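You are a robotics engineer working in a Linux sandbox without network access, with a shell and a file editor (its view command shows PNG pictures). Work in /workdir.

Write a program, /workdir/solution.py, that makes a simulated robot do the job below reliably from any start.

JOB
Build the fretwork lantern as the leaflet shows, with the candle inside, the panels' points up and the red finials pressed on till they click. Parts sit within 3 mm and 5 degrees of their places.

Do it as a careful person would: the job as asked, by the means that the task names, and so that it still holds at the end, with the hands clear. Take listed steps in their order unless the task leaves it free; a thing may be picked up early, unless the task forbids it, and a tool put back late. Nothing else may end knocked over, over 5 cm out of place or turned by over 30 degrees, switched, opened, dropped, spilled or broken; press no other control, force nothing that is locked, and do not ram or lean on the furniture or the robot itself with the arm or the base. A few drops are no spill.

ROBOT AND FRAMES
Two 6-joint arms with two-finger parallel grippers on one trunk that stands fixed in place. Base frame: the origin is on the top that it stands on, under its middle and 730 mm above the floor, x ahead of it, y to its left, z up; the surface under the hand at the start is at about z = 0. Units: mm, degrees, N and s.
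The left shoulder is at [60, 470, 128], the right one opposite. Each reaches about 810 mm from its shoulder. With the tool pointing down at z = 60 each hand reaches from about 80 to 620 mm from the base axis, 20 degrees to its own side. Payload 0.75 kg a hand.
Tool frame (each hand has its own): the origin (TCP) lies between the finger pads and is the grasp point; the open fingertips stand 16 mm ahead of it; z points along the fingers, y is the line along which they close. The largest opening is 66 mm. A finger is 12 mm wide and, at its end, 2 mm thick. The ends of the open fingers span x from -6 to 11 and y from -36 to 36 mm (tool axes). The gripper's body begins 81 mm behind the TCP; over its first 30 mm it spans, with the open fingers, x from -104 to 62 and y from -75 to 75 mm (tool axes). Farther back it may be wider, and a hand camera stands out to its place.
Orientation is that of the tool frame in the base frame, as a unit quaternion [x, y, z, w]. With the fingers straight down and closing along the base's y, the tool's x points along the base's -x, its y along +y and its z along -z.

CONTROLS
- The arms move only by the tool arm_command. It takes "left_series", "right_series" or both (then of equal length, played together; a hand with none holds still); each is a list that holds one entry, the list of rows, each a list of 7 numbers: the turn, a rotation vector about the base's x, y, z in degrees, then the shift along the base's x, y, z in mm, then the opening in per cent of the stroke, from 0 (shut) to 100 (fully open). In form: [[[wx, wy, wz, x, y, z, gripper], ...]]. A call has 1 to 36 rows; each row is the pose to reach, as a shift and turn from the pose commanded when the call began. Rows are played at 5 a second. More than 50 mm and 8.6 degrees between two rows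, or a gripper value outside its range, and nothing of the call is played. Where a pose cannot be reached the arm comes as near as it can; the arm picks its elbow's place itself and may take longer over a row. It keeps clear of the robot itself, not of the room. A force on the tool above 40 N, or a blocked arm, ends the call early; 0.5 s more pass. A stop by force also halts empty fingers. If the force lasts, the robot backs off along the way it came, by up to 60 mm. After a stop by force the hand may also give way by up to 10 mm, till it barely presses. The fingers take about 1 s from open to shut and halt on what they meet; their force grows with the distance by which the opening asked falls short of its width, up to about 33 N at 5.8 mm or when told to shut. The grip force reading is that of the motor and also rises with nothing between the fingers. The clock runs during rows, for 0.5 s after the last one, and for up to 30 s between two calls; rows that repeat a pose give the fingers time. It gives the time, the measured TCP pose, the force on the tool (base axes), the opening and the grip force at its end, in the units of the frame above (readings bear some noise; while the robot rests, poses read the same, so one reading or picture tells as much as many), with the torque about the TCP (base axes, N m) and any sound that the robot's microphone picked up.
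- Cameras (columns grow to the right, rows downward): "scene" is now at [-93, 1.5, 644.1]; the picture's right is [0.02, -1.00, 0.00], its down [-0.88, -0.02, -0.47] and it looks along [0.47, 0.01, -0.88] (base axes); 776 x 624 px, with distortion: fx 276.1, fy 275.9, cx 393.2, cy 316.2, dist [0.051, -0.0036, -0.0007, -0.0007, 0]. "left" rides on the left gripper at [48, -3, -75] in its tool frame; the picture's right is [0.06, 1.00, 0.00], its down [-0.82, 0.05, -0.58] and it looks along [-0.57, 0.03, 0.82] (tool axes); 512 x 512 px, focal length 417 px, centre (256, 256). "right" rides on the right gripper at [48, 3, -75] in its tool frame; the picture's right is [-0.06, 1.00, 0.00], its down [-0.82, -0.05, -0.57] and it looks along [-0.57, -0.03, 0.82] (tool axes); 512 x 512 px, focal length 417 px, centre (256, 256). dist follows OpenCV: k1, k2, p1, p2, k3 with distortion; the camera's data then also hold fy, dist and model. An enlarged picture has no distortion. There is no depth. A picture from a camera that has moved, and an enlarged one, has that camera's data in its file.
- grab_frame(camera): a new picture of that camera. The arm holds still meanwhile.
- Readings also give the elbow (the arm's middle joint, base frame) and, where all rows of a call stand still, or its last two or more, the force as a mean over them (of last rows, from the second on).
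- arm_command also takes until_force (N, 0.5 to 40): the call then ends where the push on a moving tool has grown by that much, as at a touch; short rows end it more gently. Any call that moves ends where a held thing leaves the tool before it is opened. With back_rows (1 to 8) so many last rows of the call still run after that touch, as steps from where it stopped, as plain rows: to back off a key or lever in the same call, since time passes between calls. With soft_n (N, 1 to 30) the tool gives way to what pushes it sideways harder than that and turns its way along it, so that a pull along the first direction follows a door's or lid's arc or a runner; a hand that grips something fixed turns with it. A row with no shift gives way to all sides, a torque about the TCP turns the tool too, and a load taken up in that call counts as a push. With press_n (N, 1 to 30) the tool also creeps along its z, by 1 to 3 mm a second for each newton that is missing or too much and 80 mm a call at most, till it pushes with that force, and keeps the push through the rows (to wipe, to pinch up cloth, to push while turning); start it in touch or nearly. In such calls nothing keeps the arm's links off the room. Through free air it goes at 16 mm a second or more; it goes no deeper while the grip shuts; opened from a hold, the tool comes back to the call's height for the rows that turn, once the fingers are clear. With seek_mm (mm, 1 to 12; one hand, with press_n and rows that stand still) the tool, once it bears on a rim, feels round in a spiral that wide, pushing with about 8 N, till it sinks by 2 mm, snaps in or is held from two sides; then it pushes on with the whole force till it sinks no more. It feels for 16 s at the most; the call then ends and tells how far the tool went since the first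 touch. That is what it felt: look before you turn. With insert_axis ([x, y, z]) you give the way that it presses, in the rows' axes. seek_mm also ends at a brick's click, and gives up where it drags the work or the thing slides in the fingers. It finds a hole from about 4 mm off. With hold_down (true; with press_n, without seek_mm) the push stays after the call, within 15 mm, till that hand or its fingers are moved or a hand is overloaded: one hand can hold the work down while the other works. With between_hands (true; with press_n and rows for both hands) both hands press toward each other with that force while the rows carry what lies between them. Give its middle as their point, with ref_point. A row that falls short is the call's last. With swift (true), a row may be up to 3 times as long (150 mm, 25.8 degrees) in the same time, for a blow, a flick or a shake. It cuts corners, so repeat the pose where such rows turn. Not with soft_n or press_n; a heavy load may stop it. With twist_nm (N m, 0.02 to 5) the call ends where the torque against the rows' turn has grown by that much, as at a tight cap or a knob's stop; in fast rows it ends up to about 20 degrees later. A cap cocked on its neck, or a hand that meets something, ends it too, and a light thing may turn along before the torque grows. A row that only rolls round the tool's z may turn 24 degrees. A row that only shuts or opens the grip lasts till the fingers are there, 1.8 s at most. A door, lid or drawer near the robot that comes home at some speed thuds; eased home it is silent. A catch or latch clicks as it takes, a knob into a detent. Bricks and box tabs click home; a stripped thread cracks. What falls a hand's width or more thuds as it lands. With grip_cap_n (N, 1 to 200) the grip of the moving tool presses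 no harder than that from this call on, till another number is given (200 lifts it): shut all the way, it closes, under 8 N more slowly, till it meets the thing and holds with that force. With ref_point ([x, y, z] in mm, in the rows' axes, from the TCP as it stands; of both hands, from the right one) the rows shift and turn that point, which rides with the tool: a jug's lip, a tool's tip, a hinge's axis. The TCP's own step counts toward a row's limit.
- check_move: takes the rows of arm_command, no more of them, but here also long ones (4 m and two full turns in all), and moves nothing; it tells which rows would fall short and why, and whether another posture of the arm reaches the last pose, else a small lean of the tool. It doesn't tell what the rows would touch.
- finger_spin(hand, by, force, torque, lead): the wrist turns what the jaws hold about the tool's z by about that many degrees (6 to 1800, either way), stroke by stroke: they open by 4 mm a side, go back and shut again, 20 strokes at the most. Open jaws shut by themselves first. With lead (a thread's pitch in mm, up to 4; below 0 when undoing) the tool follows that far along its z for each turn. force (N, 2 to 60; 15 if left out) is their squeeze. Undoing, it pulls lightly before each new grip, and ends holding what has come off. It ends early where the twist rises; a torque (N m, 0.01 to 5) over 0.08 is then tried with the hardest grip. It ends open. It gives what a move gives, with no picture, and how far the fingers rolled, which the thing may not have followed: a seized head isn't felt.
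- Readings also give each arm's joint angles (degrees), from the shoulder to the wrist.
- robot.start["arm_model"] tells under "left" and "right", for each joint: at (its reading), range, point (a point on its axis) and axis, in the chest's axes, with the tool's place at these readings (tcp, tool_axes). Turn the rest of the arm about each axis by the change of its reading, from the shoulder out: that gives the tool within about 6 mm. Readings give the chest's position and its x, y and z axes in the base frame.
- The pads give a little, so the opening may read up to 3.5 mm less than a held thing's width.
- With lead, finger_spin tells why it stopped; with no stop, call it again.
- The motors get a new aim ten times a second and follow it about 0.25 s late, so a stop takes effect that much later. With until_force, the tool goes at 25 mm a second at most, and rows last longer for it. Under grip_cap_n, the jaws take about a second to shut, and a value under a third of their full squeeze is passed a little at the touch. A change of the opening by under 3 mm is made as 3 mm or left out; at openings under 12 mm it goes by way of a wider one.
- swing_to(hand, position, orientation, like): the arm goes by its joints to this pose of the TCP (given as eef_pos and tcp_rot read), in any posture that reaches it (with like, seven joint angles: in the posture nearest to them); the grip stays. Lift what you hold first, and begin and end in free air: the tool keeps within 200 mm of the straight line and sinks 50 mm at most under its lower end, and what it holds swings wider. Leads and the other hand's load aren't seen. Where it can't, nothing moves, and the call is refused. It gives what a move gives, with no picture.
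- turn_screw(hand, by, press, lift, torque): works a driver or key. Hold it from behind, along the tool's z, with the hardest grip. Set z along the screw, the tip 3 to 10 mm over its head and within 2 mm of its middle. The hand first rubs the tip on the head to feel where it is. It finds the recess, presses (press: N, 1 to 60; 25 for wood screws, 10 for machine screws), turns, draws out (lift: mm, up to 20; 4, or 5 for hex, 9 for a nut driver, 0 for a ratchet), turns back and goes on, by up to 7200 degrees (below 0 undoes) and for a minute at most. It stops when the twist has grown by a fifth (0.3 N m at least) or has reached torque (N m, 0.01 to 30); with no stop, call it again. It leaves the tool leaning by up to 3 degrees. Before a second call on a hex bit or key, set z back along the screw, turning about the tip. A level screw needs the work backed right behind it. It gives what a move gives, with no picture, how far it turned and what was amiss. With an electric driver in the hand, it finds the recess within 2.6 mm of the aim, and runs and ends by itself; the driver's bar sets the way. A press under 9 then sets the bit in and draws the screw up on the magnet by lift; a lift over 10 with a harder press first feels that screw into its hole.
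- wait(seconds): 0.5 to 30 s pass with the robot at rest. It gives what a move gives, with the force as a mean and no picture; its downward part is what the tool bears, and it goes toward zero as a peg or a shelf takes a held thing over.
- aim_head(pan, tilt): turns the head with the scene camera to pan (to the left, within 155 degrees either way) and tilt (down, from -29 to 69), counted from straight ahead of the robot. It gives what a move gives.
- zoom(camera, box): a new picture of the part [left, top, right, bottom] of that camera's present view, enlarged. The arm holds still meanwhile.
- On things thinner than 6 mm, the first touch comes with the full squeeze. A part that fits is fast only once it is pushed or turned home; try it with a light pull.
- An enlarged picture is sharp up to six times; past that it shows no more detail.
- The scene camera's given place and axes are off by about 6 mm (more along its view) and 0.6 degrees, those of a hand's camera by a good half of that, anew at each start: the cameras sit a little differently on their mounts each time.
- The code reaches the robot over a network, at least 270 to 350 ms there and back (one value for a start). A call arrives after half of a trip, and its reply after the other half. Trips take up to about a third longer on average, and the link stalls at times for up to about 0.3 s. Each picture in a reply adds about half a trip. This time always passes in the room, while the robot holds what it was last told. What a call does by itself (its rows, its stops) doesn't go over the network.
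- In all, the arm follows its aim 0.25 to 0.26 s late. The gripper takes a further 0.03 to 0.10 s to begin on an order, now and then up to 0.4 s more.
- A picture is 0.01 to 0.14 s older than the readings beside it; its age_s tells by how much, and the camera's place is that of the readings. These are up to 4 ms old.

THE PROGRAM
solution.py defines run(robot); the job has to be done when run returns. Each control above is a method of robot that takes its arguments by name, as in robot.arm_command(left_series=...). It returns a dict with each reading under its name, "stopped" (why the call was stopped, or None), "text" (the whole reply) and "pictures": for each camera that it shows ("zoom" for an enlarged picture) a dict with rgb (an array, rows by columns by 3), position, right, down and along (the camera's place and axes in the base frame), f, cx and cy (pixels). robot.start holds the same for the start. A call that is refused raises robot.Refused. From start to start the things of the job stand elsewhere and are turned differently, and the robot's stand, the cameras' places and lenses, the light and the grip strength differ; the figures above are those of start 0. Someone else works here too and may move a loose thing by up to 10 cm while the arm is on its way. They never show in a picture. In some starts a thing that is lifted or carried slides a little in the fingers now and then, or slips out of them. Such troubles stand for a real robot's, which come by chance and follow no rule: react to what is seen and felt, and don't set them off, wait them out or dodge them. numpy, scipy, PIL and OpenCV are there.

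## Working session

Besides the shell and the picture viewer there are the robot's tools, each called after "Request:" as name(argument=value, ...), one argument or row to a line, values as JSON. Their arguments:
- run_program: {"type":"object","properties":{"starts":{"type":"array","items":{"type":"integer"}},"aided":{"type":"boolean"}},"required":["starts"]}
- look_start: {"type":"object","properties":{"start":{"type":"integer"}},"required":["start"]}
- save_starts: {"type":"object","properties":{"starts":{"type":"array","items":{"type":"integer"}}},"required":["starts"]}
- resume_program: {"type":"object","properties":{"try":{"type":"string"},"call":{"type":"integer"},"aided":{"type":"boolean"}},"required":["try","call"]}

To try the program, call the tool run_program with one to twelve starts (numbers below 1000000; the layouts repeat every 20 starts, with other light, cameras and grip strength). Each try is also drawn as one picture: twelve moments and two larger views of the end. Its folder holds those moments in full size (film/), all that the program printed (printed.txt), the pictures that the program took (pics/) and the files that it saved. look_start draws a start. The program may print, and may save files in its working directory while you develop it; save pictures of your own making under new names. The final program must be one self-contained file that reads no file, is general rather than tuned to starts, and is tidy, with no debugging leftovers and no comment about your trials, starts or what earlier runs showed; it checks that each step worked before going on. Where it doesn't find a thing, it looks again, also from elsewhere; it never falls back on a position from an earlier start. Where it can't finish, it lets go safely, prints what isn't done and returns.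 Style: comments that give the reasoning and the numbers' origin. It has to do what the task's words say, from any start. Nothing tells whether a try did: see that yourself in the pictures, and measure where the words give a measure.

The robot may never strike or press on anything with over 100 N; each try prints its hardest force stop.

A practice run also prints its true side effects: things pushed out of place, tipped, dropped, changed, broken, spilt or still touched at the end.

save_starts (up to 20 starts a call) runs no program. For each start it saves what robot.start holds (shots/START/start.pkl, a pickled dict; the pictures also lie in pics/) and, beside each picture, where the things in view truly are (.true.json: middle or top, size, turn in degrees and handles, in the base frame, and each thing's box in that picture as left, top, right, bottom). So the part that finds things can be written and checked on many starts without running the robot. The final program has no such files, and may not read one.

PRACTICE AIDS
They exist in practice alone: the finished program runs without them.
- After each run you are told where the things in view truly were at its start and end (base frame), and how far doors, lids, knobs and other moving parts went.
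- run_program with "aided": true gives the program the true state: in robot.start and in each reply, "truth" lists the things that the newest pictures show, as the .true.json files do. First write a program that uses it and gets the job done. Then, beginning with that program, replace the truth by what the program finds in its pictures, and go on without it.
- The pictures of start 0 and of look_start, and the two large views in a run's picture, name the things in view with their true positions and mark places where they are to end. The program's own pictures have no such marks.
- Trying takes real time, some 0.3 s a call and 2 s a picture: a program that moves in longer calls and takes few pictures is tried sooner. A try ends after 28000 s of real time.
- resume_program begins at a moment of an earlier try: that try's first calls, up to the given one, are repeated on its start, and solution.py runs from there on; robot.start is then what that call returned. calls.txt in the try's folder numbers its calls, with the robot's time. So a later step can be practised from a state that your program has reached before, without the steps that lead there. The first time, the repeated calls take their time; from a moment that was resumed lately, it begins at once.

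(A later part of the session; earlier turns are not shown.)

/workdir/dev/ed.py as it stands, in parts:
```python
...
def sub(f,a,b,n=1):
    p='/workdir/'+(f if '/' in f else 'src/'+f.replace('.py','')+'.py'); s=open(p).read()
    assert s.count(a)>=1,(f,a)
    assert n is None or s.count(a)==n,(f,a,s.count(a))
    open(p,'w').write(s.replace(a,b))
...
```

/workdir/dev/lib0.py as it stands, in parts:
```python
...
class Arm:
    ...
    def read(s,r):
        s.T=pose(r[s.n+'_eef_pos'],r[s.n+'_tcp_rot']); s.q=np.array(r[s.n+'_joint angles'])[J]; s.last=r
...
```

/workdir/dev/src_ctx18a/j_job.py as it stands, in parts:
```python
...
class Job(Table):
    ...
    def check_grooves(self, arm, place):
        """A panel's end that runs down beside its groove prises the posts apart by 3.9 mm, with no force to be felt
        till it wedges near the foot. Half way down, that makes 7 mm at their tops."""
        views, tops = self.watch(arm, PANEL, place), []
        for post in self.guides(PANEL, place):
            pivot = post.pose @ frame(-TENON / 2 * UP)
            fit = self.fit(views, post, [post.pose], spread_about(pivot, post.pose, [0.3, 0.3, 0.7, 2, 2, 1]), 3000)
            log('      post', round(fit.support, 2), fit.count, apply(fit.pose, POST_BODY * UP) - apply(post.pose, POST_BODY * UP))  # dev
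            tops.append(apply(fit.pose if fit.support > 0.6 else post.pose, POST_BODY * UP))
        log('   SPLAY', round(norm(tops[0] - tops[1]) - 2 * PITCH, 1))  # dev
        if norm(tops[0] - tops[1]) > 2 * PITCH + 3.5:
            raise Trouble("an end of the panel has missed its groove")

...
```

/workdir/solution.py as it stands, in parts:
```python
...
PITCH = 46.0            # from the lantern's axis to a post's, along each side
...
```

Request:
run_program(
  starts=[4035,4055,4020,4021,4022,4023,4024,4026,4027,4028,4029,4037],
)

```text
start 4035: the program ran to its end; ended at 1721 s after 736 calls; force stops 0; side effects: none; picture: runs/074_start4035/film.png
truly, at the start (base frame, mm): lantern foot middle [58.0, 261.0, 11.0], turned 128.0 degrees; grooved post middle [173.0, 336.0, 75.0], turned 0.0 degrees; fretwork panel middle [303.0, 322.0, 56.0], turned 0.0 degrees; grooved post middle [173.0, 282.0, 75.0], turned 90.0 degrees; fretwork panel middle [303.0, 268.0, 56.0], turned 0.0 degrees; grooved post middle [173.0, 228.0, 75.0], turned -90.0 degrees; fretwork panel middle [303.0, 218.0, 56.0], turned 0.0 degrees; grooved post middle [173.0, 174.0, 75.0], turned 0.0 degrees; fretwork panel middle [303.0, 168.0, 56.0], turned 0.0 degrees; brass candle cup middle [267.0, -46.0, 7.0], turned -83.0 degrees; votive candle middle [199.0, -188.0, 20.0], turned -133.0 degrees; lantern roof middle [343.0, -154.0, 17.0], turned -91.0 degrees; brass cowl middle [195.0, -318.0, 20.0], turned 153.0 degrees; wooden finial middle [254.0, 89.0, 12.0], turned 61.0 degrees; wooden finial middle [-69.0, -99.0, 12.0], turned 172.0 degrees; wooden finial middle [140.0, -104.0, 12.0], turned 70.0 degrees
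truly, at the end (base frame, mm): lantern foot middle [256.0, 60.0, 11.0], turned 171.0 degrees; grooved post middle [218.0, 113.0, 77.0], turned 81.0 degrees; grooved post middle [293.0, 7.0, 77.0], turned -99.0 degrees; fretwork panel middle [210.0, 68.0, 74.0], turned -99.0 degrees; grooved post middle [203.0, 22.0, 77.0], turned 171.0 degrees; lantern roof middle [256.0, 60.0, 132.0], turned 171.0 degrees; brass cowl middle [256.0, 60.0, 150.0], turned 144.0 degrees; wooden finial middle [293.0, 7.0, 149.0], turned 20.0 degrees; wooden finial middle [218.0, 113.0, 149.0], turned 115.0 degrees; wooden finial middle [309.0, 98.0, 149.0], turned 15.0 degrees; wooden finial middle [203.0, 22.0, 149.0], turned -57.0 degrees
Trouble: the left arm was stopped: out of reach.
Trouble: the panel has swung round in the fingers.
The lantern is built.

start 4055: the program ran to its end; ended at 1637 s after 709 calls; force stops 0; side effects: none; picture: runs/074_start4055/film.png
truly, at the start (base frame, mm): lantern foot middle [58.0, 261.0, 11.0], turned 128.0 degrees; grooved post middle [173.0, 336.0, 75.0], turned 0.0 degrees; fretwork panel middle [303.0, 322.0, 56.0], turned 0.0 degrees; grooved post middle [173.0, 282.0, 75.0], turned 90.0 degrees; fretwork panel middle [303.0, 268.0, 56.0], turned 0.0 degrees; grooved post middle [173.0, 228.0, 75.0], turned -90.0 degrees; fretwork panel middle [303.0, 218.0, 56.0], turned 0.0 degrees; grooved post middle [173.0, 174.0, 75.0], turned 0.0 degrees; fretwork panel middle [303.0, 168.0, 56.0], turned 0.0 degrees; brass candle cup middle [267.0, -46.0, 7.0], turned -83.0 degrees; votive candle middle [199.0, -188.0, 20.0], turned -133.0 degrees; lantern roof middle [343.0, -154.0, 17.0], turned -91.0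 degrees; brass cowl middle [195.0, -318.0, 20.0], turned 153.0 degrees; wooden finial middle [254.0, 89.0, 12.0], turned 61.0 degrees; wooden finial middle [-69.0, -99.0, 12.0], turned 172.0 degrees; wooden finial middle [140.0, -104.0, 12.0], turned 70.0 degrees
truly, at the end (base frame, mm): lantern foot middle [263.0, 63.0, 11.0], turned 170.0 degrees; grooved post middle [226.0, 116.0, 77.0], turned 80.0 degrees; grooved post middle [301.0, 10.0, 77.0], turned -100.0 degrees; fretwork panel middle [218.0, 71.0, 74.0], turned -100.0 degrees; grooved post middle [210.0, 25.0, 77.0], turned 170.0 degrees; lantern roof middle [263.0, 63.0, 132.0], turned 170.0 degrees; brass cowl middle [264.0, 64.0, 150.0], turned 113.0 degrees; wooden finial middle [301.0, 10.0, 149.0], turned 54.0 degrees; wooden finial middle [226.0, 116.0, 149.0], turned 122.0 degrees; wooden finial middle [317.0, 100.0, 149.0], turned 16.0 degrees; wooden finial middle [210.0, 25.0, 149.0], turned -54.0 degrees
The lantern is built.

start 4020: the program ran to its end; ended at 1370 s after 580 calls; force stops 0; side effects: none; picture: runs/074_start4020/film.png
truly, at the start (base frame, mm): lantern foot middle [220.0, 24.0, 11.0], turned 168.0 degrees; grooved post middle [173.0, 336.0, 75.0], turned 0.0 degrees; fretwork panel middle [303.0, 322.0, 56.0], turned 0.0 degrees; grooved post middle [173.0, 282.0, 75.0], turned 90.0 degrees; fretwork panel middle [303.0, 268.0, 56.0], turned 0.0 degrees; grooved post middle [173.0, 228.0, 75.0], turned -90.0 degrees; fretwork panel middle [303.0, 218.0, 56.0], turned 0.0 degrees; grooved post middle [173.0, 174.0, 75.0], turned 0.0 degrees; fretwork panel middle [303.0, 168.0, 56.0], turned 0.0 degrees; brass candle cup middle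 [429.0, -285.0, 7.0], turned 40.0 degrees; votive candle middle [160.0, -102.0, 20.0], turned -34.0 degrees; lantern roof middle [348.0, -155.0, 17.0], turned -90.0 degrees; brass cowl middle [39.0, -316.0, 20.0], turned -137.0 degrees; wooden finial middle [341.0, -352.0, 12.0], turned -132.0 degrees; wooden finial middle [384.0, 98.0, 12.0], turned -40.0 degrees; wooden finial middle [362.0, 46.0, 12.0], turned -123.0 degrees
truly, at the end (base frame, mm): lantern foot middle [241.0, 54.0, 11.0], turned 149.0 degrees; grooved post middle [304.0, 70.0, 77.0], turned -31.0 degrees; fretwork panel middle [281.0, 31.0, 74.0], turned 60.0 degrees; grooved post middle [225.0, 117.0, 77.0], turned 59.0 degrees; grooved post middle [258.0, -9.0, 77.0], turned -121.0 degrees; fretwork panel middle [202.0, 78.0, 74.0], turned 59.0 degrees; grooved post middle [178.0, 38.0, 77.0], turned 150.0 degrees; fretwork panel middle [218.0, 14.0, 74.0], turned -31.0 degrees; lantern roof middle [241.0, 55.0, 132.0], turned -31.0 degrees; brass cowl middle [242.0, 55.0, 150.0], turned 147.0 degrees; wooden finial middle [179.0, 38.0, 149.0], turned -116.0 degrees; wooden finial middle [304.0, 70.0, 149.0], turned -156.0 degrees; wooden finial middle [258.0, -9.0, 149.0], turned -157.0 degrees; wooden finial middle [225.0, 117.0, 149.0], turned 174.0 degrees
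The lantern is built.

start 4021: the program ran to its end; ended at 1482 s after 658 calls; force stops 0; side effects: none; picture: runs/074_start4021/film.png
truly, at the start (base frame, mm): lantern foot middle [342.0, 39.0, 11.0], turned 165.0 degrees; grooved post middle [273.0, 336.0, 75.0], turned 0.0 degrees; fretwork panel middle [403.0, 322.0, 56.0], turned 0.0 degrees; grooved post middle [273.0, 282.0, 75.0], turned 90.0 degrees; fretwork panel middle [403.0, 268.0, 56.0], turned 0.0 degrees; grooved post middle [273.0, 228.0, 75.0], turned -90.0 degrees; fretwork panel middle [403.0, 218.0, 56.0], turned 0.0 degrees; grooved post middle [273.0, 174.0, 75.0], turned 0.0 degrees; fretwork panel middle [403.0, 168.0, 56.0], turned 0.0 degrees; brass candle cup middle [96.0, 53.0, 7.0], turned -50.0 degrees; votive candle middle [109.0, -230.0, 20.0], turned 85.0 degrees; lantern roof middle [418.0, -128.0, 15.0], turned -89.0 degrees; brass cowl middle [216.0, -140.0, 20.0], turned 118.0 degrees; wooden finial middle [280.0, -270.0, 12.0], turned -18.0 degrees; wooden finial middle [342.0, -265.0, 12.0], turned 111.0 degrees; wooden finial middle [435.0, -312.0, 12.0], turned -131.0 degrees
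truly, at the end (base frame, mm): lantern foot middle [272.0, 41.0, 11.0], turned 159.0 degrees; grooved post middle [298.0, -18.0, 77.0], turned -111.0 degrees; fretwork panel middle [255.0, -2.0, 74.0], turned 159.0 degrees; grooved post middle [212.0, 14.0, 77.0], turned 159.0 degrees; fretwork panel middle [315.0, 25.0, 74.0], turned 69.0 degrees; grooved post middle [331.0, 68.0, 77.0], turned -21.0 degrees; fretwork panel middle [288.0, 84.0, 74.0], turned -21.0 degrees; grooved post middle [245.0, 101.0, 77.0], turned 70.0 degrees; fretwork panel middle [229.0, 57.0, 74.0], turned -111.0 degrees; brass candle cup middle [272.0, 42.0, 24.0], turned -86.0 degrees; votive candle middle [272.0, 42.0, 40.0], turned 79.0 degrees; lantern roof middle [271.0, 41.0, 132.0], turned 160.0 degrees; brass cowl middle [271.0, 40.0, 150.0], turned 128.0 degrees; wooden finial middle [245.0, 101.0, 149.0], turned 9.0 degrees; wooden finial middle [212.0, 14.0, 149.0], turned 124.0 degrees; wooden finial middle [331.0, 68.0, 149.0], turned -111.0 degrees
Trouble: the right arm was stopped: stopped in row 7 (right hand): the held thing left the tool; the commanded pose is now the measured one.
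Trouble: the finial isn't where it was.
The lantern is built.

start 4022: the program ran to its end; ended at 1431 s after 613 calls; force stops 0; side effects: none; picture: runs/074_start4022/film.png
truly, at the start (base frame, mm): lantern foot middle [163.0, 17.0, 11.0], turned 131.0 degrees; grooved post middle [173.0, 336.0, 75.0], turned 0.0 degrees; fretwork panel middle [303.0, 322.0, 56.0], turned 0.0 degrees; grooved post middle [173.0, 282.0, 75.0], turned 90.0 degrees; fretwork panel middle [303.0, 268.0, 56.0], turned 0.0 degrees; grooved post middle [173.0, 228.0, 75.0], turned -90.0 degrees; fretwork panel middle [303.0, 218.0, 56.0], turned 0.0 degrees; grooved post middle [173.0, 174.0, 75.0], turned 0.0 degrees; fretwork panel middle [303.0, 168.0, 56.0], turned 0.0 degrees; brass candle cup middle [142.0, -193.0, 7.0], turned 7.0 degrees; votive candle middle [295.0, -44.0, 20.0], turned 117.0 degrees; lantern roof middle [348.0, -155.0, 17.0], turned -90.0 degrees; brass cowl middle [345.0, -299.0, 20.0], turned 136.0 degrees; wooden finial middle [20.0, -196.0, 12.0], turned -27.0 degrees; wooden finial middle [249.0, -227.0, 12.0], turned 117.0 degrees; wooden finial middle [288.0, 101.0, 12.0], turned 123.0 degrees
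truly, at the end (base frame, mm): lantern foot middle [238.0, 62.0, 11.0], turned 60.0 degrees; grooved post middle [221.0, 125.0, 77.0], turned 60.0 degrees; grooved post middle [255.0, 0.0, 77.0], turned -120.0 degrees; fretwork panel middle [199.0, 85.0, 74.0], turned 60.0 degrees; grooved post middle [175.0, 46.0, 77.0], turned 149.0 degrees; fretwork panel middle [215.0, 22.0, 74.0], turned -30.0 degrees; lantern roof middle [238.0, 63.0, 132.0], turned -120.0 degrees; brass cowl middle [239.0, 62.0, 150.0], turned -180.0 degrees; wooden finial middle [175.0, 46.0, 149.0], turned -27.0 degrees; wooden finial middle [301.0, 80.0, 149.0], turned 109.0 degrees; wooden finial middle [255.0, 0.0, 149.0], turned 166.0 degrees; wooden finial middle [221.0, 125.0, 149.0], turned -7.0 degrees
The lantern is built.

start 4023: the program ran to its end; ended at 1341 s after 586 calls; force stops 0; side effects: none; picture: runs/074_start4023/film.png
truly, at the start (base frame, mm): lantern foot middle [228.0, 40.0, 11.0], turned -85.0 degrees; grooved post middle [173.0, 336.0, 75.0], turned 0.0 degrees; fretwork panel middle [303.0, 322.0, 56.0], turned 0.0 degrees; grooved post middle [173.0, 282.0, 75.0], turned 90.0 degrees; fretwork panel middle [303.0, 268.0, 56.0], turned 0.0 degrees; grooved post middle [173.0, 228.0, 75.0], turned -90.0 degrees; fretwork panel middle [303.0, 218.0, 56.0], turned 0.0 degrees; grooved post middle [173.0, 174.0, 75.0], turned 0.0 degrees; fretwork panel middle [303.0, 168.0, 56.0], turned 0.0 degrees; brass candle cup middle [177.0, -354.0, 7.0], turned -34.0 degrees; votive candle middle [339.0, -47.0, 20.0], turned 141.0 degrees; lantern roof middle [348.0, -155.0, 17.0], turned -90.0 degrees; brass cowl middle [20.0,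 -289.0, 20.0], turned 144.0 degrees; wooden finial middle [98.0, -332.0, 12.0], turned -17.0 degrees; wooden finial middle [27.0, -76.0, 12.0], turned -121.0 degrees; wooden finial middle [82.0, -84.0, 12.0], turned 78.0 degrees
truly, at the end (base frame, mm): lantern foot middle [250.0, 40.0, 11.0], turned -110.0 degrees; grooved post middle [191.0, 12.0, 77.0], turned 160.0 degrees; fretwork panel middle [293.0, 24.0, 74.0], turned 70.0 degrees; grooved post middle [222.0, 99.0, 77.0], turned 70.0 degrees; fretwork panel middle [265.0, 83.0, 74.0], turned -20.0 degrees; grooved post middle [277.0, -19.0, 77.0], turned -111.0 degrees; fretwork panel middle [206.0, 55.0, 74.0], turned -110.0 degrees; grooved post middle [309.0, 67.0, 77.0], turned -20.0 degrees; fretwork panel middle [234.0, -4.0, 74.0], turned 160.0 degrees; brass candle cup middle [251.0, 40.0, 24.0], turned -85.0 degrees; votive candle middle [251.0, 41.0, 40.0], turned 135.0 degrees; lantern roof middle [250.0, 40.0, 132.0], turned 160.0 degrees; brass cowl middle [250.0, 40.0, 150.0], turned 93.0 degrees; wooden finial middle [309.0, 67.0, 149.0], turned -143.0 degrees; wooden finial middle [191.0, 12.0, 149.0], turned 173.0 degrees; wooden finial middle [222.0, 99.0, 149.0], turned 42.0 degrees
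The lantern is built.

start 4024: the program ran to its end; ended at 1432 s after 646 calls; force stops 0; side effects: none; picture: runs/074_start4024/film.png
truly, at the start (base frame, mm): lantern foot middle [274.0, 1.0, 11.0], turned -96.0 degrees; grooved post middle [173.0, 336.0, 75.0], turned 0.0 degrees; fretwork panel middle [303.0, 322.0, 56.0], turned 0.0 degrees; grooved post middle [173.0, 282.0, 75.0], turned 90.0 degrees; fretwork panel middle [303.0, 268.0, 56.0], turned 0.0 degrees; grooved post middle [173.0, 228.0, 75.0], turned -90.0 degrees; fretwork panel middle [303.0, 218.0, 56.0], turned 0.0 degrees; grooved post middle [173.0, 174.0, 75.0], turned 0.0 degrees; fretwork panel middle [303.0, 168.0, 56.0], turned 0.0 degrees; brass candle cup middle [117.0, -346.0, 7.0], turned -74.0 degrees; votive candle middle [205.0, -247.0, 20.0], turned -50.0 degrees; lantern roof middle [348.0, -155.0, 17.0], turned -90.0 degrees; brass cowl middle [454.0, -298.0, 20.0], turned -39.0 degrees; wooden finial middle [153.0, -104.0, 12.0], turned -131.0 degrees; wooden finial middle [80.0, -181.0, 12.0], turned 163.0 degrees; wooden finial middle [104.0, -286.0, 12.0], turned 137.0 degrees
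truly, at the end (base frame, mm): lantern foot middle [284.0, 44.0, 11.0], turned -110.0 degrees; grooved post middle [343.0, 71.0, 77.0], turned -20.0 degrees; fretwork panel middle [327.0, 27.0, 74.0], turned 70.0 degrees; grooved post middle [257.0, 102.0, 77.0], turned 70.0 degrees; fretwork panel middle [300.0, 87.0, 74.0], turned -20.0 degrees; grooved post middle [311.0, -15.0, 77.0], turned -110.0 degrees; fretwork panel middle [241.0, 59.0, 74.0], turned -110.0 degrees; grooved post middle [225.0, 16.0, 77.0], turned 160.0 degrees; fretwork panel middle [269.0, 1.0, 74.0], turned 160.0 degrees; brass candle cup middle [285.0, 44.0, 24.0], turned -165.0 degrees; votive candle middle [285.0, 45.0, 40.0], turned -26.0 degrees; lantern roof middle [284.0, 43.0, 132.0], turned -110.0 degrees; brass cowl middle [284.0, 44.0, 150.0], turned 16.0 degrees; wooden finial middle [343.0, 71.0, 149.0], turned 179.0 degrees; wooden finial middle [225.0, 16.0, 149.0], turned 158.0 degrees; wooden finial middle [257.0, 102.0, 149.0], turned 42.0 degrees
The lantern is built.

start 4026: the program ran to its end; ended at 1396 s after 638 calls; force stops 0; side effects: none; picture: runs/074_start4026/film.png
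truly, at the start (base frame, mm): lantern foot middle [190.0, 42.0, 11.0], turned -89.0 degrees; grooved post middle [173.0, 336.0, 75.0], turned 0.0 degrees; fretwork panel middle [303.0, 322.0, 56.0], turned 0.0 degrees; grooved post middle [173.0, 282.0, 75.0], turned 90.0 degrees; fretwork panel middle [303.0, 268.0, 56.0], turned 0.0 degrees; grooved post middle [173.0, 228.0, 75.0], turned -90.0 degrees; fretwork panel middle [303.0, 218.0, 56.0], turned 0.0 degrees; grooved post middle [173.0, 174.0, 75.0], turned 0.0 degrees; fretwork panel middle [303.0, 168.0, 56.0], turned 0.0 degrees; brass candle cup middle [66.0, -161.0, 7.0], turned -152.0 degrees; votive candle middle [150.0, -76.0, 20.0], turned 18.0 degrees; lantern roof middle [348.0, -155.0, 17.0], turned -90.0 degrees; brass cowl middle [316.0, 22.0, 20.0], turned 96.0 degrees; wooden finial middle [222.0, -220.0, 12.0], turned 128.0 degrees; wooden finial middle [165.0, -340.0, 12.0], turned -39.0 degrees; wooden finial middle [252.0, -292.0, 12.0], turned 70.0 degrees
truly, at the end (base frame, mm): lantern foot middle [254.0, 34.0, 11.0], turned -111.0 degrees; grooved post middle [195.0, 8.0, 77.0], turned 159.0 degrees; fretwork panel middle [297.0, 18.0, 74.0], turned 69.0 degrees; grooved post middle [228.0, 94.0, 77.0], turned 69.0 degrees; fretwork panel middle [270.0, 77.0, 74.0], turned -21.0 degrees; grooved post middle [281.0, -25.0, 77.0], turned -112.0 degrees; fretwork panel middle [211.0, 51.0, 74.0], turned -111.0 degrees; grooved post middle [314.0, 61.0, 77.0], turned -20.0 degrees; fretwork panel middle [238.0, -8.0, 74.0], turned 159.0 degrees; brass candle cup middle [255.0, 35.0, 24.0], turned -161.0 degrees; votive candle middle [254.0, 35.0, 40.0], turned 27.0 degrees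; lantern roof middle [254.0, 35.0, 132.0], turned -21.0 degrees; brass cowl middle [255.0, 35.0, 150.0], turned 117.0 degrees; wooden finial middle [281.0, -25.0, 149.0], turned 121.0 degrees; wooden finial middle [195.0, 8.0, 149.0], turned -92.0 degrees; wooden finial middle [228.0, 94.0, 149.0], turned 95.0 degrees
Trouble: the panel has swung round in the fingers.
The lantern is built.

start 4027: the program ran to its end; ended at 1328 s after 586 calls; force stops 0; side effects: none; picture: runs/074_start4027/film.png
truly, at the start (base frame, mm): lantern foot middle [175.0, -36.0, 11.0], turned 37.0 degrees; grooved post middle [173.0, 336.0, 75.0], turned 0.0 degrees; fretwork panel middle [303.0, 322.0, 56.0], turned 0.0 degrees; grooved post middle [173.0, 282.0, 75.0], turned 90.0 degrees; fretwork panel middle [303.0, 268.0, 56.0], turned 0.0 degrees; grooved post middle [173.0, 228.0, 75.0], turned -90.0 degrees; fretwork panel middle [303.0, 218.0, 56.0], turned 0.0 degrees; grooved post middle [173.0, 174.0, 75.0], turned 0.0 degrees; fretwork panel middle [303.0, 168.0, 56.0], turned 0.0 degrees; brass candle cup middle [203.0, -280.0, 7.0], turned 0.0 degrees; votive candle middle [109.0, -173.0, 20.0], turned 37.0 degrees; lantern roof middle [359.0, -154.0, 17.0], turned -94.0 degrees; brass cowl middle [272.0, -381.0, 20.0], turned 103.0 degrees; wooden finial middle [-10.0, -204.0, 12.0], turned -68.0 degrees; wooden finial middle [18.0, 91.0, 12.0], turned 13.0 degrees; wooden finial middle [47.0, -130.0, 12.0], turned 5.0 degrees
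truly, at the end (base frame, mm): lantern foot middle [258.0, 41.0, 11.0], turned 70.0 degrees; grooved post middle [317.0, 69.0, 77.0], turned -19.0 degrees; fretwork panel middle [302.0, 26.0, 74.0], turned 70.0 degrees; grooved post middle [230.0, 100.0, 77.0], turned 70.0 degrees; fretwork panel middle [273.0, 85.0, 74.0], turned -19.0 degrees; grooved post middle [286.0, -17.0, 77.0], turned -110.0 degrees; fretwork panel middle [215.0, 58.0, 74.0], turned -109.0 degrees; grooved post middle [200.0, 14.0, 77.0], turned 161.0 degrees; fretwork panel middle [244.0, -2.0, 74.0], turned 160.0 degrees; brass candle cup middle [258.0, 42.0, 24.0], turned -5.0 degrees; votive candle middle [258.0, 42.0, 40.0], turned -27.0 degrees; lantern roof middle [259.0, 42.0, 132.0], turned -20.0 degrees; brass cowl middle [258.0, 43.0, 150.0], turned 159.0 degrees; wooden finial middle [200.0, 14.0, 149.0], turned -134.0 degrees; wooden finial middle [286.0, -18.0, 149.0], turned 82.0 degrees; wooden finial middle [230.0, 100.0, 149.0], turned -31.0 degrees
The lantern is built.

start 4028: the program ran to its end; ended at 1261 s after 540 calls; force stops 0; side effects: none; picture: runs/074_start4028/film.png
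truly, at the start (base frame, mm): lantern foot middle [345.0, 14.0, 11.0], turned 114.0 degrees; grooved post middle [273.0, 336.0, 75.0], turned 0.0 degrees; fretwork panel middle [403.0, 322.0, 56.0], turned 0.0 degrees; grooved post middle [273.0, 282.0, 75.0], turned 90.0 degrees; fretwork panel middle [403.0, 268.0, 56.0], turned 0.0 degrees; grooved post middle [273.0, 228.0, 75.0], turned -90.0 degrees; fretwork panel middle [403.0, 218.0, 56.0], turned 0.0 degrees; grooved post middle [273.0, 174.0, 75.0], turned 0.0 degrees; fretwork panel middle [403.0, 168.0, 56.0], turned 0.0 degrees; brass candle cup middle [71.0, -155.0, 7.0], turned 108.0 degrees; votive candle middle [243.0, -334.0, 20.0], turned 145.0 degrees; lantern roof middle [394.0, -205.0, 14.0], turned -97.0 degrees; brass cowl middle [530.0, -343.0, 20.0], turned 41.0 degrees; wooden finial middle [77.0, 145.0, 12.0], turned -52.0 degrees; wooden finial middle [157.0, -76.0, 12.0], turned 97.0 degrees; wooden finial middle [263.0, -252.0, 12.0], turned 37.0 degrees
truly, at the end (base frame, mm): lantern foot middle [264.0, 36.0, 11.0], turned 160.0 degrees; grooved post middle [205.0, 9.0, 77.0], turned 159.0 degrees; fretwork panel middle [308.0, 20.0, 74.0], turned 70.0 degrees; grooved post middle [237.0, 95.0, 77.0], turned 70.0 degrees; fretwork panel middle [280.0, 80.0, 74.0], turned -20.0 degrees; grooved post middle [292.0, -23.0, 77.0], turned -110.0 degrees; fretwork panel middle [222.0, 52.0, 74.0], turned 70.0 degrees; grooved post middle [323.0, 64.0, 77.0], turned -20.0 degrees; fretwork panel middle [249.0, -8.0, 74.0], turned 160.0 degrees; brass candle cup middle [264.0, 36.0, 24.0], turned 103.0 degrees; votive candle middle [264.0, 36.0, 40.0], turned 170.0 degrees; lantern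 roof middle [264.0, 36.0, 132.0], turned 160.0 degrees; brass cowl middle [263.0, 37.0, 150.0], turned 97.0 degrees; wooden finial middle [205.0, 9.0, 149.0], turned -56.0 degrees; wooden finial middle [323.0, 64.0, 149.0], turned 47.0 degrees; wooden finial middle [292.0, -23.0, 149.0], turned 64.0 degrees
The lantern is built.

start 4029: the program ran to its end; ended at 1327 s after 609 calls; force stops 0; side effects: none; picture: runs/074_start4029/film.png
truly, at the start (base frame, mm): lantern foot middle [109.0, 232.0, 11.0], turned -30.0 degrees; grooved post middle [273.0, 336.0, 75.0], turned 0.0 degrees; fretwork panel middle [403.0, 322.0, 56.0], turned 0.0 degrees; grooved post middle [273.0, 282.0, 75.0], turned 90.0 degrees; fretwork panel middle [403.0, 268.0, 56.0], turned 0.0 degrees; grooved post middle [273.0, 228.0, 75.0], turned -90.0 degrees; fretwork panel middle [403.0, 218.0, 56.0], turned 0.0 degrees; grooved post middle [273.0, 174.0, 75.0], turned 0.0 degrees; fretwork panel middle [403.0, 168.0, 56.0], turned 0.0 degrees; brass candle cup middle [414.0, 57.0, 7.0], turned -171.0 degrees; votive candle middle [163.0, -150.0, 20.0], turned -67.0 degrees; lantern roof middle [454.0, -181.0, 17.0], turned -88.0 degrees; brass cowl middle [367.0, -318.0, 20.0], turned 157.0 degrees; wooden finial middle [475.0, 126.0, 12.0], turned 69.0 degrees; wooden finial middle [227.0, -300.0, 12.0], turned 180.0 degrees; wooden finial middle [398.0, -16.0, 12.0], turned 169.0 degrees
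truly, at the end (base frame, mm): lantern foot middle [257.0, 49.0, 11.0], turned -20.0 degrees; grooved post middle [197.0, 22.0, 77.0], turned 160.0 degrees; grooved post middle [229.0, 108.0, 77.0], turned 70.0 degrees; grooved post middle [284.0, -10.0, 77.0], turned -110.0 degrees; fretwork panel middle [213.0, 65.0, 74.0], turned 70.0 degrees; grooved post middle [316.0, 76.0, 77.0], turned -20.0 degrees; fretwork panel middle [241.0, 6.0, 74.0], turned -20.0 degrees; votive candle middle [257.0, 50.0, 40.0], turned -87.0 degrees; lantern roof middle [256.0, 49.0, 132.0], turned -110.0 degrees; brass cowl middle [256.0, 48.0, 150.0], turned -148.0 degrees; wooden finial middle [316.0, 77.0, 149.0], turned 71.0 degrees; wooden finial middle [197.0, 22.0, 149.0], turned 174.0 degrees; wooden finial middle [284.0, -10.0, 149.0], turned -120.0 degrees; wooden finial middle [229.0, 108.0, 149.0], turned 72.0 degrees; sliding fretwork lid middle [156.0, 790.0, 22.0], turned -90.0 degrees
Trouble: the left arm was stopped: stopped in row 11 (left hand): the held thing left the tool; the commanded pose is now the measured one.
The lantern is built.

start 4037: the program ran to its end; ended at 1473 s after 643 calls; force stops 0; side effects: none; picture: runs/074_start4037/film.png
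truly, at the start (base frame, mm): lantern foot middle [228.0, 48.0, 11.0], turned -88.0 degrees; grooved post middle [173.0, 336.0, 75.0], turned 0.0 degrees; fretwork panel middle [303.0, 322.0, 56.0], turned 0.0 degrees; grooved post middle [173.0, 282.0, 75.0], turned 90.0 degrees; fretwork panel middle [303.0, 268.0, 56.0], turned 0.0 degrees; grooved post middle [173.0, 228.0, 75.0], turned -90.0 degrees; fretwork panel middle [303.0, 218.0, 56.0], turned 0.0 degrees; grooved post middle [173.0, 174.0, 75.0], turned 0.0 degrees; fretwork panel middle [303.0, 168.0, 56.0], turned 0.0 degrees; brass candle cup middle [376.0, 14.0, 7.0], turned 176.0 degrees; votive candle middle [376.0, 99.0, 20.0], turned -10.0 degrees; lantern roof middle [345.0, -183.0, 17.0], turned -84.0 degrees; brass cowl middle [305.0, -318.0, 20.0], turned -30.0 degrees; wooden finial middle [-28.0, -212.0, 12.0], turned -125.0 degrees; wooden finial middle [100.0, -144.0, 12.0], turned 0.0 degrees; wooden finial middle [112.0, 4.0, 12.0], turned -107.0 degrees
truly, at the end (base frame, mm): lantern foot middle [255.0, 48.0, 11.0], turned -110.0 degrees; grooved post middle [196.0, 20.0, 77.0], turned 160.0 degrees; grooved post middle [228.0, 107.0, 77.0], turned 70.0 degrees; fretwork panel middle [271.0, 91.0, 74.0], turned -20.0 degrees; grooved post middle [283.0, -12.0, 77.0], turned -110.0 degrees; fretwork panel middle [212.0, 63.0, 74.0], turned -110.0 degrees; grooved post middle [314.0, 75.0, 77.0], turned -20.0 degrees; fretwork panel middle [240.0, 4.0, 74.0], turned 160.0 degrees; votive candle middle [256.0, 48.0, 40.0], turned 1.0 degrees; lantern roof middle [255.0, 47.0, 132.0], turned -110.0 degrees; brass cowl middle [255.0, 47.0, 150.0], turned 10.0 degrees; wooden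 finial middle [196.0, 20.0, 149.0], turned 157.0 degrees; wooden finial middle [228.0, 107.0, 149.0], turned -64.0 degrees; wooden finial middle [314.0, 75.0, 149.0], turned 54.0 degrees; wooden finial middle [283.0, -12.0, 149.0], turned -2.0 degrees
The lantern is built.
```

```bash
cd /workdir; grep -h SPLAY runs/074*/log.txt | awk '{print $4}' | sort -n | tr '\n' ' '; echo; grep -h "  post 0" runs/074*/log.txt | grep -v found| awk '{print $4}' | sort -n | tr '\n' ' '; echo; for s in 4035 4026; do grep -B22 -A6 "swung" runs/074_start$s/log.txt | grep -v "settle\|reg " | cut -c1-170; echo ----; done
```

```text
-0.3 -0.3 -0.2 -0.2 -0.2 -0.2 -0.1 -0.1 -0.1 -0.1 0.0 0.0 0.1 0.1 0.1 0.1 0.2 0.2 0.2 0.2 0.2 0.2 0.2 0.3 0.3 0.3 0.5 0.5 0.6 0.7 0.7 0.7 0.8 0.8 1.0 1.0 1.1 1.1 1.6 1.7 1.9 2.2 2.3 2.3 2.3 2.8 2.9 3.3 
0.72 0.76 0.77 0.77 0.8 0.8 0.8 0.82 0.82 0.82 0.83 0.84 0.84 0.84 0.85 0.85 0.85 0.86 0.86 0.86 0.86 0.87 0.87 0.87 0.87 0.87 0.88 0.88 0.88 0.89 0.9 0.9 0.9 0.9 0.9 0.9 0.9 0.9 0.91 0.91 0.91 0.91 0.91 0.91 0.91 0.92 0.92 0.92 0.92 0.92 0.92 0.92 0.92 0.92 0.92 0.92 0.93 0.93 0.93 0.93 0.93 0.93 0.93 0.93 0.93 0.94 0.94 0.94 0.94 0.94 0.95 0.95 0.95 0.95 0.95 0.95 0.95 0.95 0.95 0.95 0.95 0.95 0.95 0.96 0.96 0.96 0.96 0.96 0.96 0.96 0.97 0.97 0.97 0.97 0.97 0.97 
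399 965    lower 87 0.0 [-0.33 -1.72 85.18 -0.14 -0.03  0.11] [1.9, -2.9, 0.6]
400 968    lower 59 0.0 [-0.37  0.11 59.73  0.1  -0.13  0.09] [-0.5, 1.8, -0.1]
403 968       post 0.88 283 [ 0.09  0.1  -0.01]
403 968       post 0.91 352 [-0.11  0.04  0.02]
403 968    SPLAY 0.3
404 975    lower 31 0.0 [ 0.91 -1.94 31.67 -0.21 -0.23  0.02] [1.0, -1.4, 0.4]
405 980    lower 0 3.0 [ 0.48 -1.23 -0.72 -0.41 -0.11  0.05] [0.1, -0.4, 2.6]
410 984    left at 0.87 130 [-0.1   0.75 -0.56 -0.22  0.05  0.29] 3
410 984 checkpoint install8
410 984 panel direct left 0.5 lean 0 [302.1, 221.4, 4.3, 2.1, 0.6, 0.7] [210.1, 68.3, 22.0, -0.0, -0.0, -99.4]
413 995    seen 0.89 [ 1.38 -0.55 -1.16 -0.09 -1.77 -1.11]
419 1007    SLID 0.84 [ -1.82   0.72 -13.88  -0.01   8.33  -0.09]
419 1007    hold [13.73  0.02 15.23  0.19  8.16  0.29] 2.9
420 1015    lookout -1.51 [ 204.34 -170.34  119.11] 18
424 1023    SLID 0.9 [-0.64 -4.13  5.77  9.15 -1.78  0.28]
424 1023       guides [ 0.32 -0.21  0.07  0.31]
424 1023 TROUBLE the panel has swung round in the fingers
435 1038    lantern 0.87 920 [ 0.17 -0.03  0.09  0.02 -0.06  0.01]
436 1046    lookout -1.42 [ 225.53 -167.16  128.77] 26
440 1054       guides [ 0.3  -0.2   0.1   0.28]
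----
399 898       guides [-0.18  0.29 -0.11 -0.12]
409 918       guides [ 0.07 -0.89 -0.28  1.6 ]
413 923       guides [-0.22  0.25 -0.12 -0.09]
421 937       reconciled [-0.63 -0.33  1.15] 0.89 0.93
421 937    SLID 0.93 [-0.01  0.12 -0.07  2.05  4.62 -0.09]
421 937       guides [-0.21  0.38  0.03 -0.22]
425 943       guides [ 0.12 -0.71 -0.18 -0.16]
425 943 TROUBLE the panel has swung round in the fingers
436 956    lantern 0.9 694 [ 0.13  0.02  0.22 -0.01 -0.08 -0.14]
437 964    lookout -1.72 [-132.35 -319.08  118.35] 31
441 969       guides [-0.25  0.37 -0.13 -0.15]
----
```

```bash
cd /workdir; awk '$1>=385 && $1<=470' runs/074_start4026/log.txt | grep -v "settle\|reg 0" | cut -c1-170; echo; awk '$1>=424 && $1<=475' runs/074_start4035/log.txt | grep -v "settle\|reg 0" | cut -c1-170
```

```text
385 854    left at 0.95 133 [ 0.81 -0.13 -0.21  0.05  0.15 -0.13] 3
385 854 checkpoint install9
385 854 panel direct left 0.8 lean 10 [299.4, 171.5, 5.8, 1.1, 2.7, 0.9] [242.0, -5.4, 22.0, 0.0, 0.0, 159.3]
388 870    seen 1.0 [ 1.95  0.15 -0.67  0.19  0.19 -0.49]
393 880    hold [ 3.98  0.42  2.43  0.17  1.94 -0.15] 2.8
395 892    lookout -1.82 [-114.33 -253.76   86.41] 34
399 898    SLID 0.84 [-3.05  0.88  0.7   1.35  4.56  0.34]
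399 898       guides [-0.18  0.29 -0.11 -0.12]
399 898    aim 0 miss [-11.17   3.73  29.08] turn [1.46 4.66 0.07] reg [ 0.69 -0.    0.78]
409 918       guides [ 0.07 -0.89 -0.28  1.6 ]
409 918    try 1 miss [-1.92  3.41 -1.72] 0.2 turn [ 0.89  2.51 -0.36] F [0.5, -0.7, 4.6] reg [ 0.3  -0.    0.63]
413 923       guides [-0.22  0.25 -0.12 -0.09]
413 923    aim 1 miss [-1.25  6.6   3.75] turn [1.16 2.27 0.09] reg [ 0.37 -0.44  0.83]
421 937       reconciled [-0.63 -0.33  1.15] 0.89 0.93
421 937    SLID 0.93 [-0.01  0.12 -0.07  2.05  4.62 -0.09]
421 937       guides [-0.21  0.38  0.03 -0.22]
421 937    try 2 miss [-4.06  3.52 -1.99] 1.1 turn [ 1.68  4.1  -0.15] F [0.8, 0.4, 0.6] reg [ 0.96 -0.22 -0.36]
425 943       guides [ 0.12 -0.71 -0.18 -0.16]
425 943    aim 2 miss [-3.34  6.69  4.29] turn [ 2.09  4.14 -0.35] reg [ 0.41 -0.24  0.81]
425 943 TROUBLE the panel has swung round in the fingers
436 956    lantern 0.9 694 [ 0.13  0.02  0.22 -0.01 -0.08 -0.14]
437 964    lookout -1.72 [-132.35 -319.08  118.35] 31
441 969       guides [-0.25  0.37 -0.13 -0.15]
441 969    aim 0 miss [-2.17  2.9  30.79] turn [ 0.12  0.05 -0.07] reg [ 0.29 -0.21  0.61]
450 986       guides [-1.47 -0.02 -1.19 -0.01]
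450 986    try 1 miss [-0.61  1.04 -4.57] -3.6 turn [0.33 1.27 0.06] F [-0.1, 0.7, 0.0] reg [0.05 0.35 0.95]
451 992    lower 86 0.0 [ 0.52 -1.31 82.64  0.09  0.17 -0.09] [0.5, -2.8, -0.8]
452 995    lower 58 0.0 [-0.08 -1.28 59.08 -0.27  0.11 -0.15] [-0.1, -0.6, -0.3]
455 995       post 0.86 264 [-2.23  1.92  1.09]
455 995       post 0.82 344 [0.06 0.13 0.09]
455 995    SPLAY 2.2
456 1001    lower 30 0.0 [ 0.86 -1.73 31.01 -0.33 -0.06 -0.03] [0.8, -1.7, -0.4]
457 1005    lower 0 3.0 [ 0.82 -2.79  0.17 -0.71 -0.22 -0.32] [1.5, -0.9, 1.6]
462 1009    left at 0.94 94 [-0.25  0.   -0.22  0.02 -0.2  -0.27] 3
462 1009 checkpoint install10
462 1009 roof direct right 0.3 lean 10 [353.9, -150.5, 11.4, 0.0, 0.1, -179.6] [258.3, 38.0, 127.0, -0.0, -0.0, -110.8]
466 1026    seen 1.0 [-0.73 -0.5  -0.05  0.07  0.02 -0.12]

424 1023    SLID 0.9 [-0.64 -4.13  5.77  9.15 -1.78  0.28]
424 1023       guides [ 0.32 -0.21  0.07  0.31]
424 1023    aim 0 miss [ 1.13 10.73 34.03] turn [ 9.6  -1.89  0.59] reg [0.28 0.68 0.48]
424 1023 TROUBLE the panel has swung round in the fingers
435 1038    lantern 0.87 920 [ 0.17 -0.03  0.09  0.02 -0.06  0.01]
436 1046    lookout -1.42 [ 225.53 -167.16  128.77] 26
440 1054       guides [ 0.3  -0.2   0.1   0.28]
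440 1054    aim 0 miss [-1.21 -1.84 31.2 ] turn [-0.16 -0.13  0.61] reg [0.29 0.71 0.56]
449 1071       reg 1.00/264 [-0.05  0.95  1.19] 0.87/537 [-0.56 -0.55  0.93] 0.90/628 [ 0.13 -0.06  0.04]
449 1071       guides [ 0.34 -0.5   0.12  0.07]
449 1071    try 1 miss [-0.46  0.45 -4.37] -4.2 turn [ 0.2  -0.02  0.09] F [0.8, -0.7, -0.6] reg [-0.02  1.18  1.19]
450 1077    lower 87 0.0 [ 1.39 -0.14 87.2  -0.05 -0.1   0.06] [-0.1, -1.2, -0.4]
451 1081    lower 59 0.0 [ 0.49  0.88 59.41  0.05 -0.04  0.05] [0.8, 0.1, -1.2]
454 1081       post 0.96 276 [-0.02  0.01 -1.03]
454 1081       post 0.82 278 [-0.95  0.55  0.11]
454 1081    SPLAY 0.7
455 1088    lower 31 0.0 [ 1.44 -0.16 31.95 -0.28 -0.3  -0.02] [0.6, -0.4, 0.9]
456 1092    lower 0 3.0 [ 0.93 -0.77 -0.47 -0.58 -0.34 -0.01] [0.6, -0.2, 3.7]
461 1096    left at 0.78 138 [ 1.05  0.02 -0.74  0.07 -0.15 -0.22] 3
461 1096    left at 0.8 91 [ 0.86  0.   -0.85  0.01  0.16  0.09] 2
461 1096 checkpoint install9
461 1096 panel direct left 0.5 lean 0 [302.6, 171.5, 4.2, 2.2, 0.6, 0.7] [247.8, 15.5, 22.0, 0.0, 0.0, -9.4]
464 1113    seen 0.89 [ 0.58 -0.23 -2.06  0.16 -0.46 -0.56]
469 1123    hold [ 2.78  0.56  1.89 -0.16  1.74  0.07] 2.9
470 1129    lookout -1.77 [  34.24 -263.34   92.3 ] 31
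474 1136       guides [ 0.39 -0.11  0.23  0.38]
474 1136    aim 0 miss [-2.72 -2.19 25.13] turn [0.69 1.86 0.16] reg [-0.14  0.4   0.53]
```

```bash
cd /workdir; python3 - <<'EOF'
exec(open('dev/ed.py').read())
sub('j_job.py','> 2 * PITCH + 3.5:','> 2 * PITCH + 4.0:')
sub('j_job.py','Half way down, that makes 7 mm at their tops."""','''Half way down, that makes 6 or 7 mm at their tops;
        a hand that is merely off its line makes half of that."""''')
EOF
python3 dev/build.py && python3 dev/lint.py -a | tail -3; grep -n -i -E "trial|truth|practice|earlier|debug|log\(|pickle|open\(|runs?\b|start [0-9]|layout|seed" solution.py | cut -c1-170; sed -n 1,40p solution.py; grep -n -A16 "def check_grooves" solution.py
```

```text
2588 lines
attribute? 137 hull.equations
unused: []
long: []
621:    Many poses drawn from that spread are scored first, since a part's edges run close beside
1108:        red, green, blue = cv2.split(np.log((view.smooth + 8) / (table_colour(view) + 8)).astype(np.float32))
1740:            looks = np.dstack([np.log(colours.sum(axis=2) + 10), 3 * warmth(colours)])
2302:        """A panel's end that runs down beside its groove prises the posts apart by 3.9 mm, with no force to be felt
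2582:def run(robot):
"""Builds the fretwork lantern in the leaflet's order: cup, candle, posts, panels, roof, finials, cowl.

The parts have about half a millimetre of play, and the arms are ten times less true than that. So:
- Every part is found by fitting the edges of its model to the pictures.
- The foot serves as the target with which both arms and the head's camera are calibrated.
- Each part is looked at before it is gripped, in the fingers, as it touches its place, and after it is let go of.
- A step that fails raises Trouble. The robot then looks where everything is, and tries the step again.
"""
import contextlib
import itertools

import cv2
import numpy as np
from scipy.sparse.csgraph import dijkstra
from scipy.spatial import ConvexHull
from scipy.spatial.transform import Rotation

# ----------------------------------------------------------------------------
# Geometry. Poses are 4x4 matrices; lengths are mm and angles degrees.
# ----------------------------------------------------------------------------
UP = np.array([0.0, 0.0, 1.0])
RANDOM = np.random.default_rng(0)


def rot_x(a):
    c, s = np.cos(np.radians(a)), np.sin(np.radians(a))
    return np.array([[1.0, 0, 0], [0, c, -s], [0, s, c]])


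def rot_y(a):
    c, s = np.cos(np.radians(a)), np.sin(np.radians(a))
    return np.array([[c, 0, s], [0, 1.0, 0], [-s, 0, c]])


def rot_z(a):
    c, s = np.cos(np.radians(a)), np.sin(np.radians(a))
    return np.array([[c, -s, 0], [s, c, 0], [0, 0, 1.0]])


def from_rotvec(v):
2301:    def check_grooves(self, arm, place):
2302-        """A panel's end that runs down beside its groove prises the posts apart by 3.9 mm, with no force to be felt
2303-        till it wedges near the foot. Half way down, that makes 6 or 7 mm at their tops;
2304-        a hand that is merely off its line makes half of that."""
2305-        views, tops = self.watch(arm, PANEL, place), []
2306-        for post in self.guides(PANEL, place):
2307-            pivot = post.pose @ frame(-TENON / 2 * UP)
2308-            fit = self.fit(views, post, [post.pose], spread_about(pivot, post.pose, [0.3, 0.3, 0.7, 2, 2, 1]), 3000)
2309-            tops.append(apply(fit.pose if fit.support > 0.6 else post.pose, POST_BODY * UP))
2310-        if norm(tops[0] - tops[1]) > 2 * PITCH + 4.0:
2311-            raise Trouble("an end of the panel has missed its groove")
2312-
2313-    def lower(self, arm, place, goal):
2314-        """Lowers the part to the goal in stages, each checked, and leans on it with 5 to 10 N if it sticks.
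2315-        The soft arm presses with about 0.7 N for each millimetre by which its aim lies beyond."""
2316-        thing, kind = arm.load, arm.load.kind
2317-        for stage in np.r_[np.arange(arm.carried[2, 3] - goal[2, 3] - 14, 10, -28), 0]:
```

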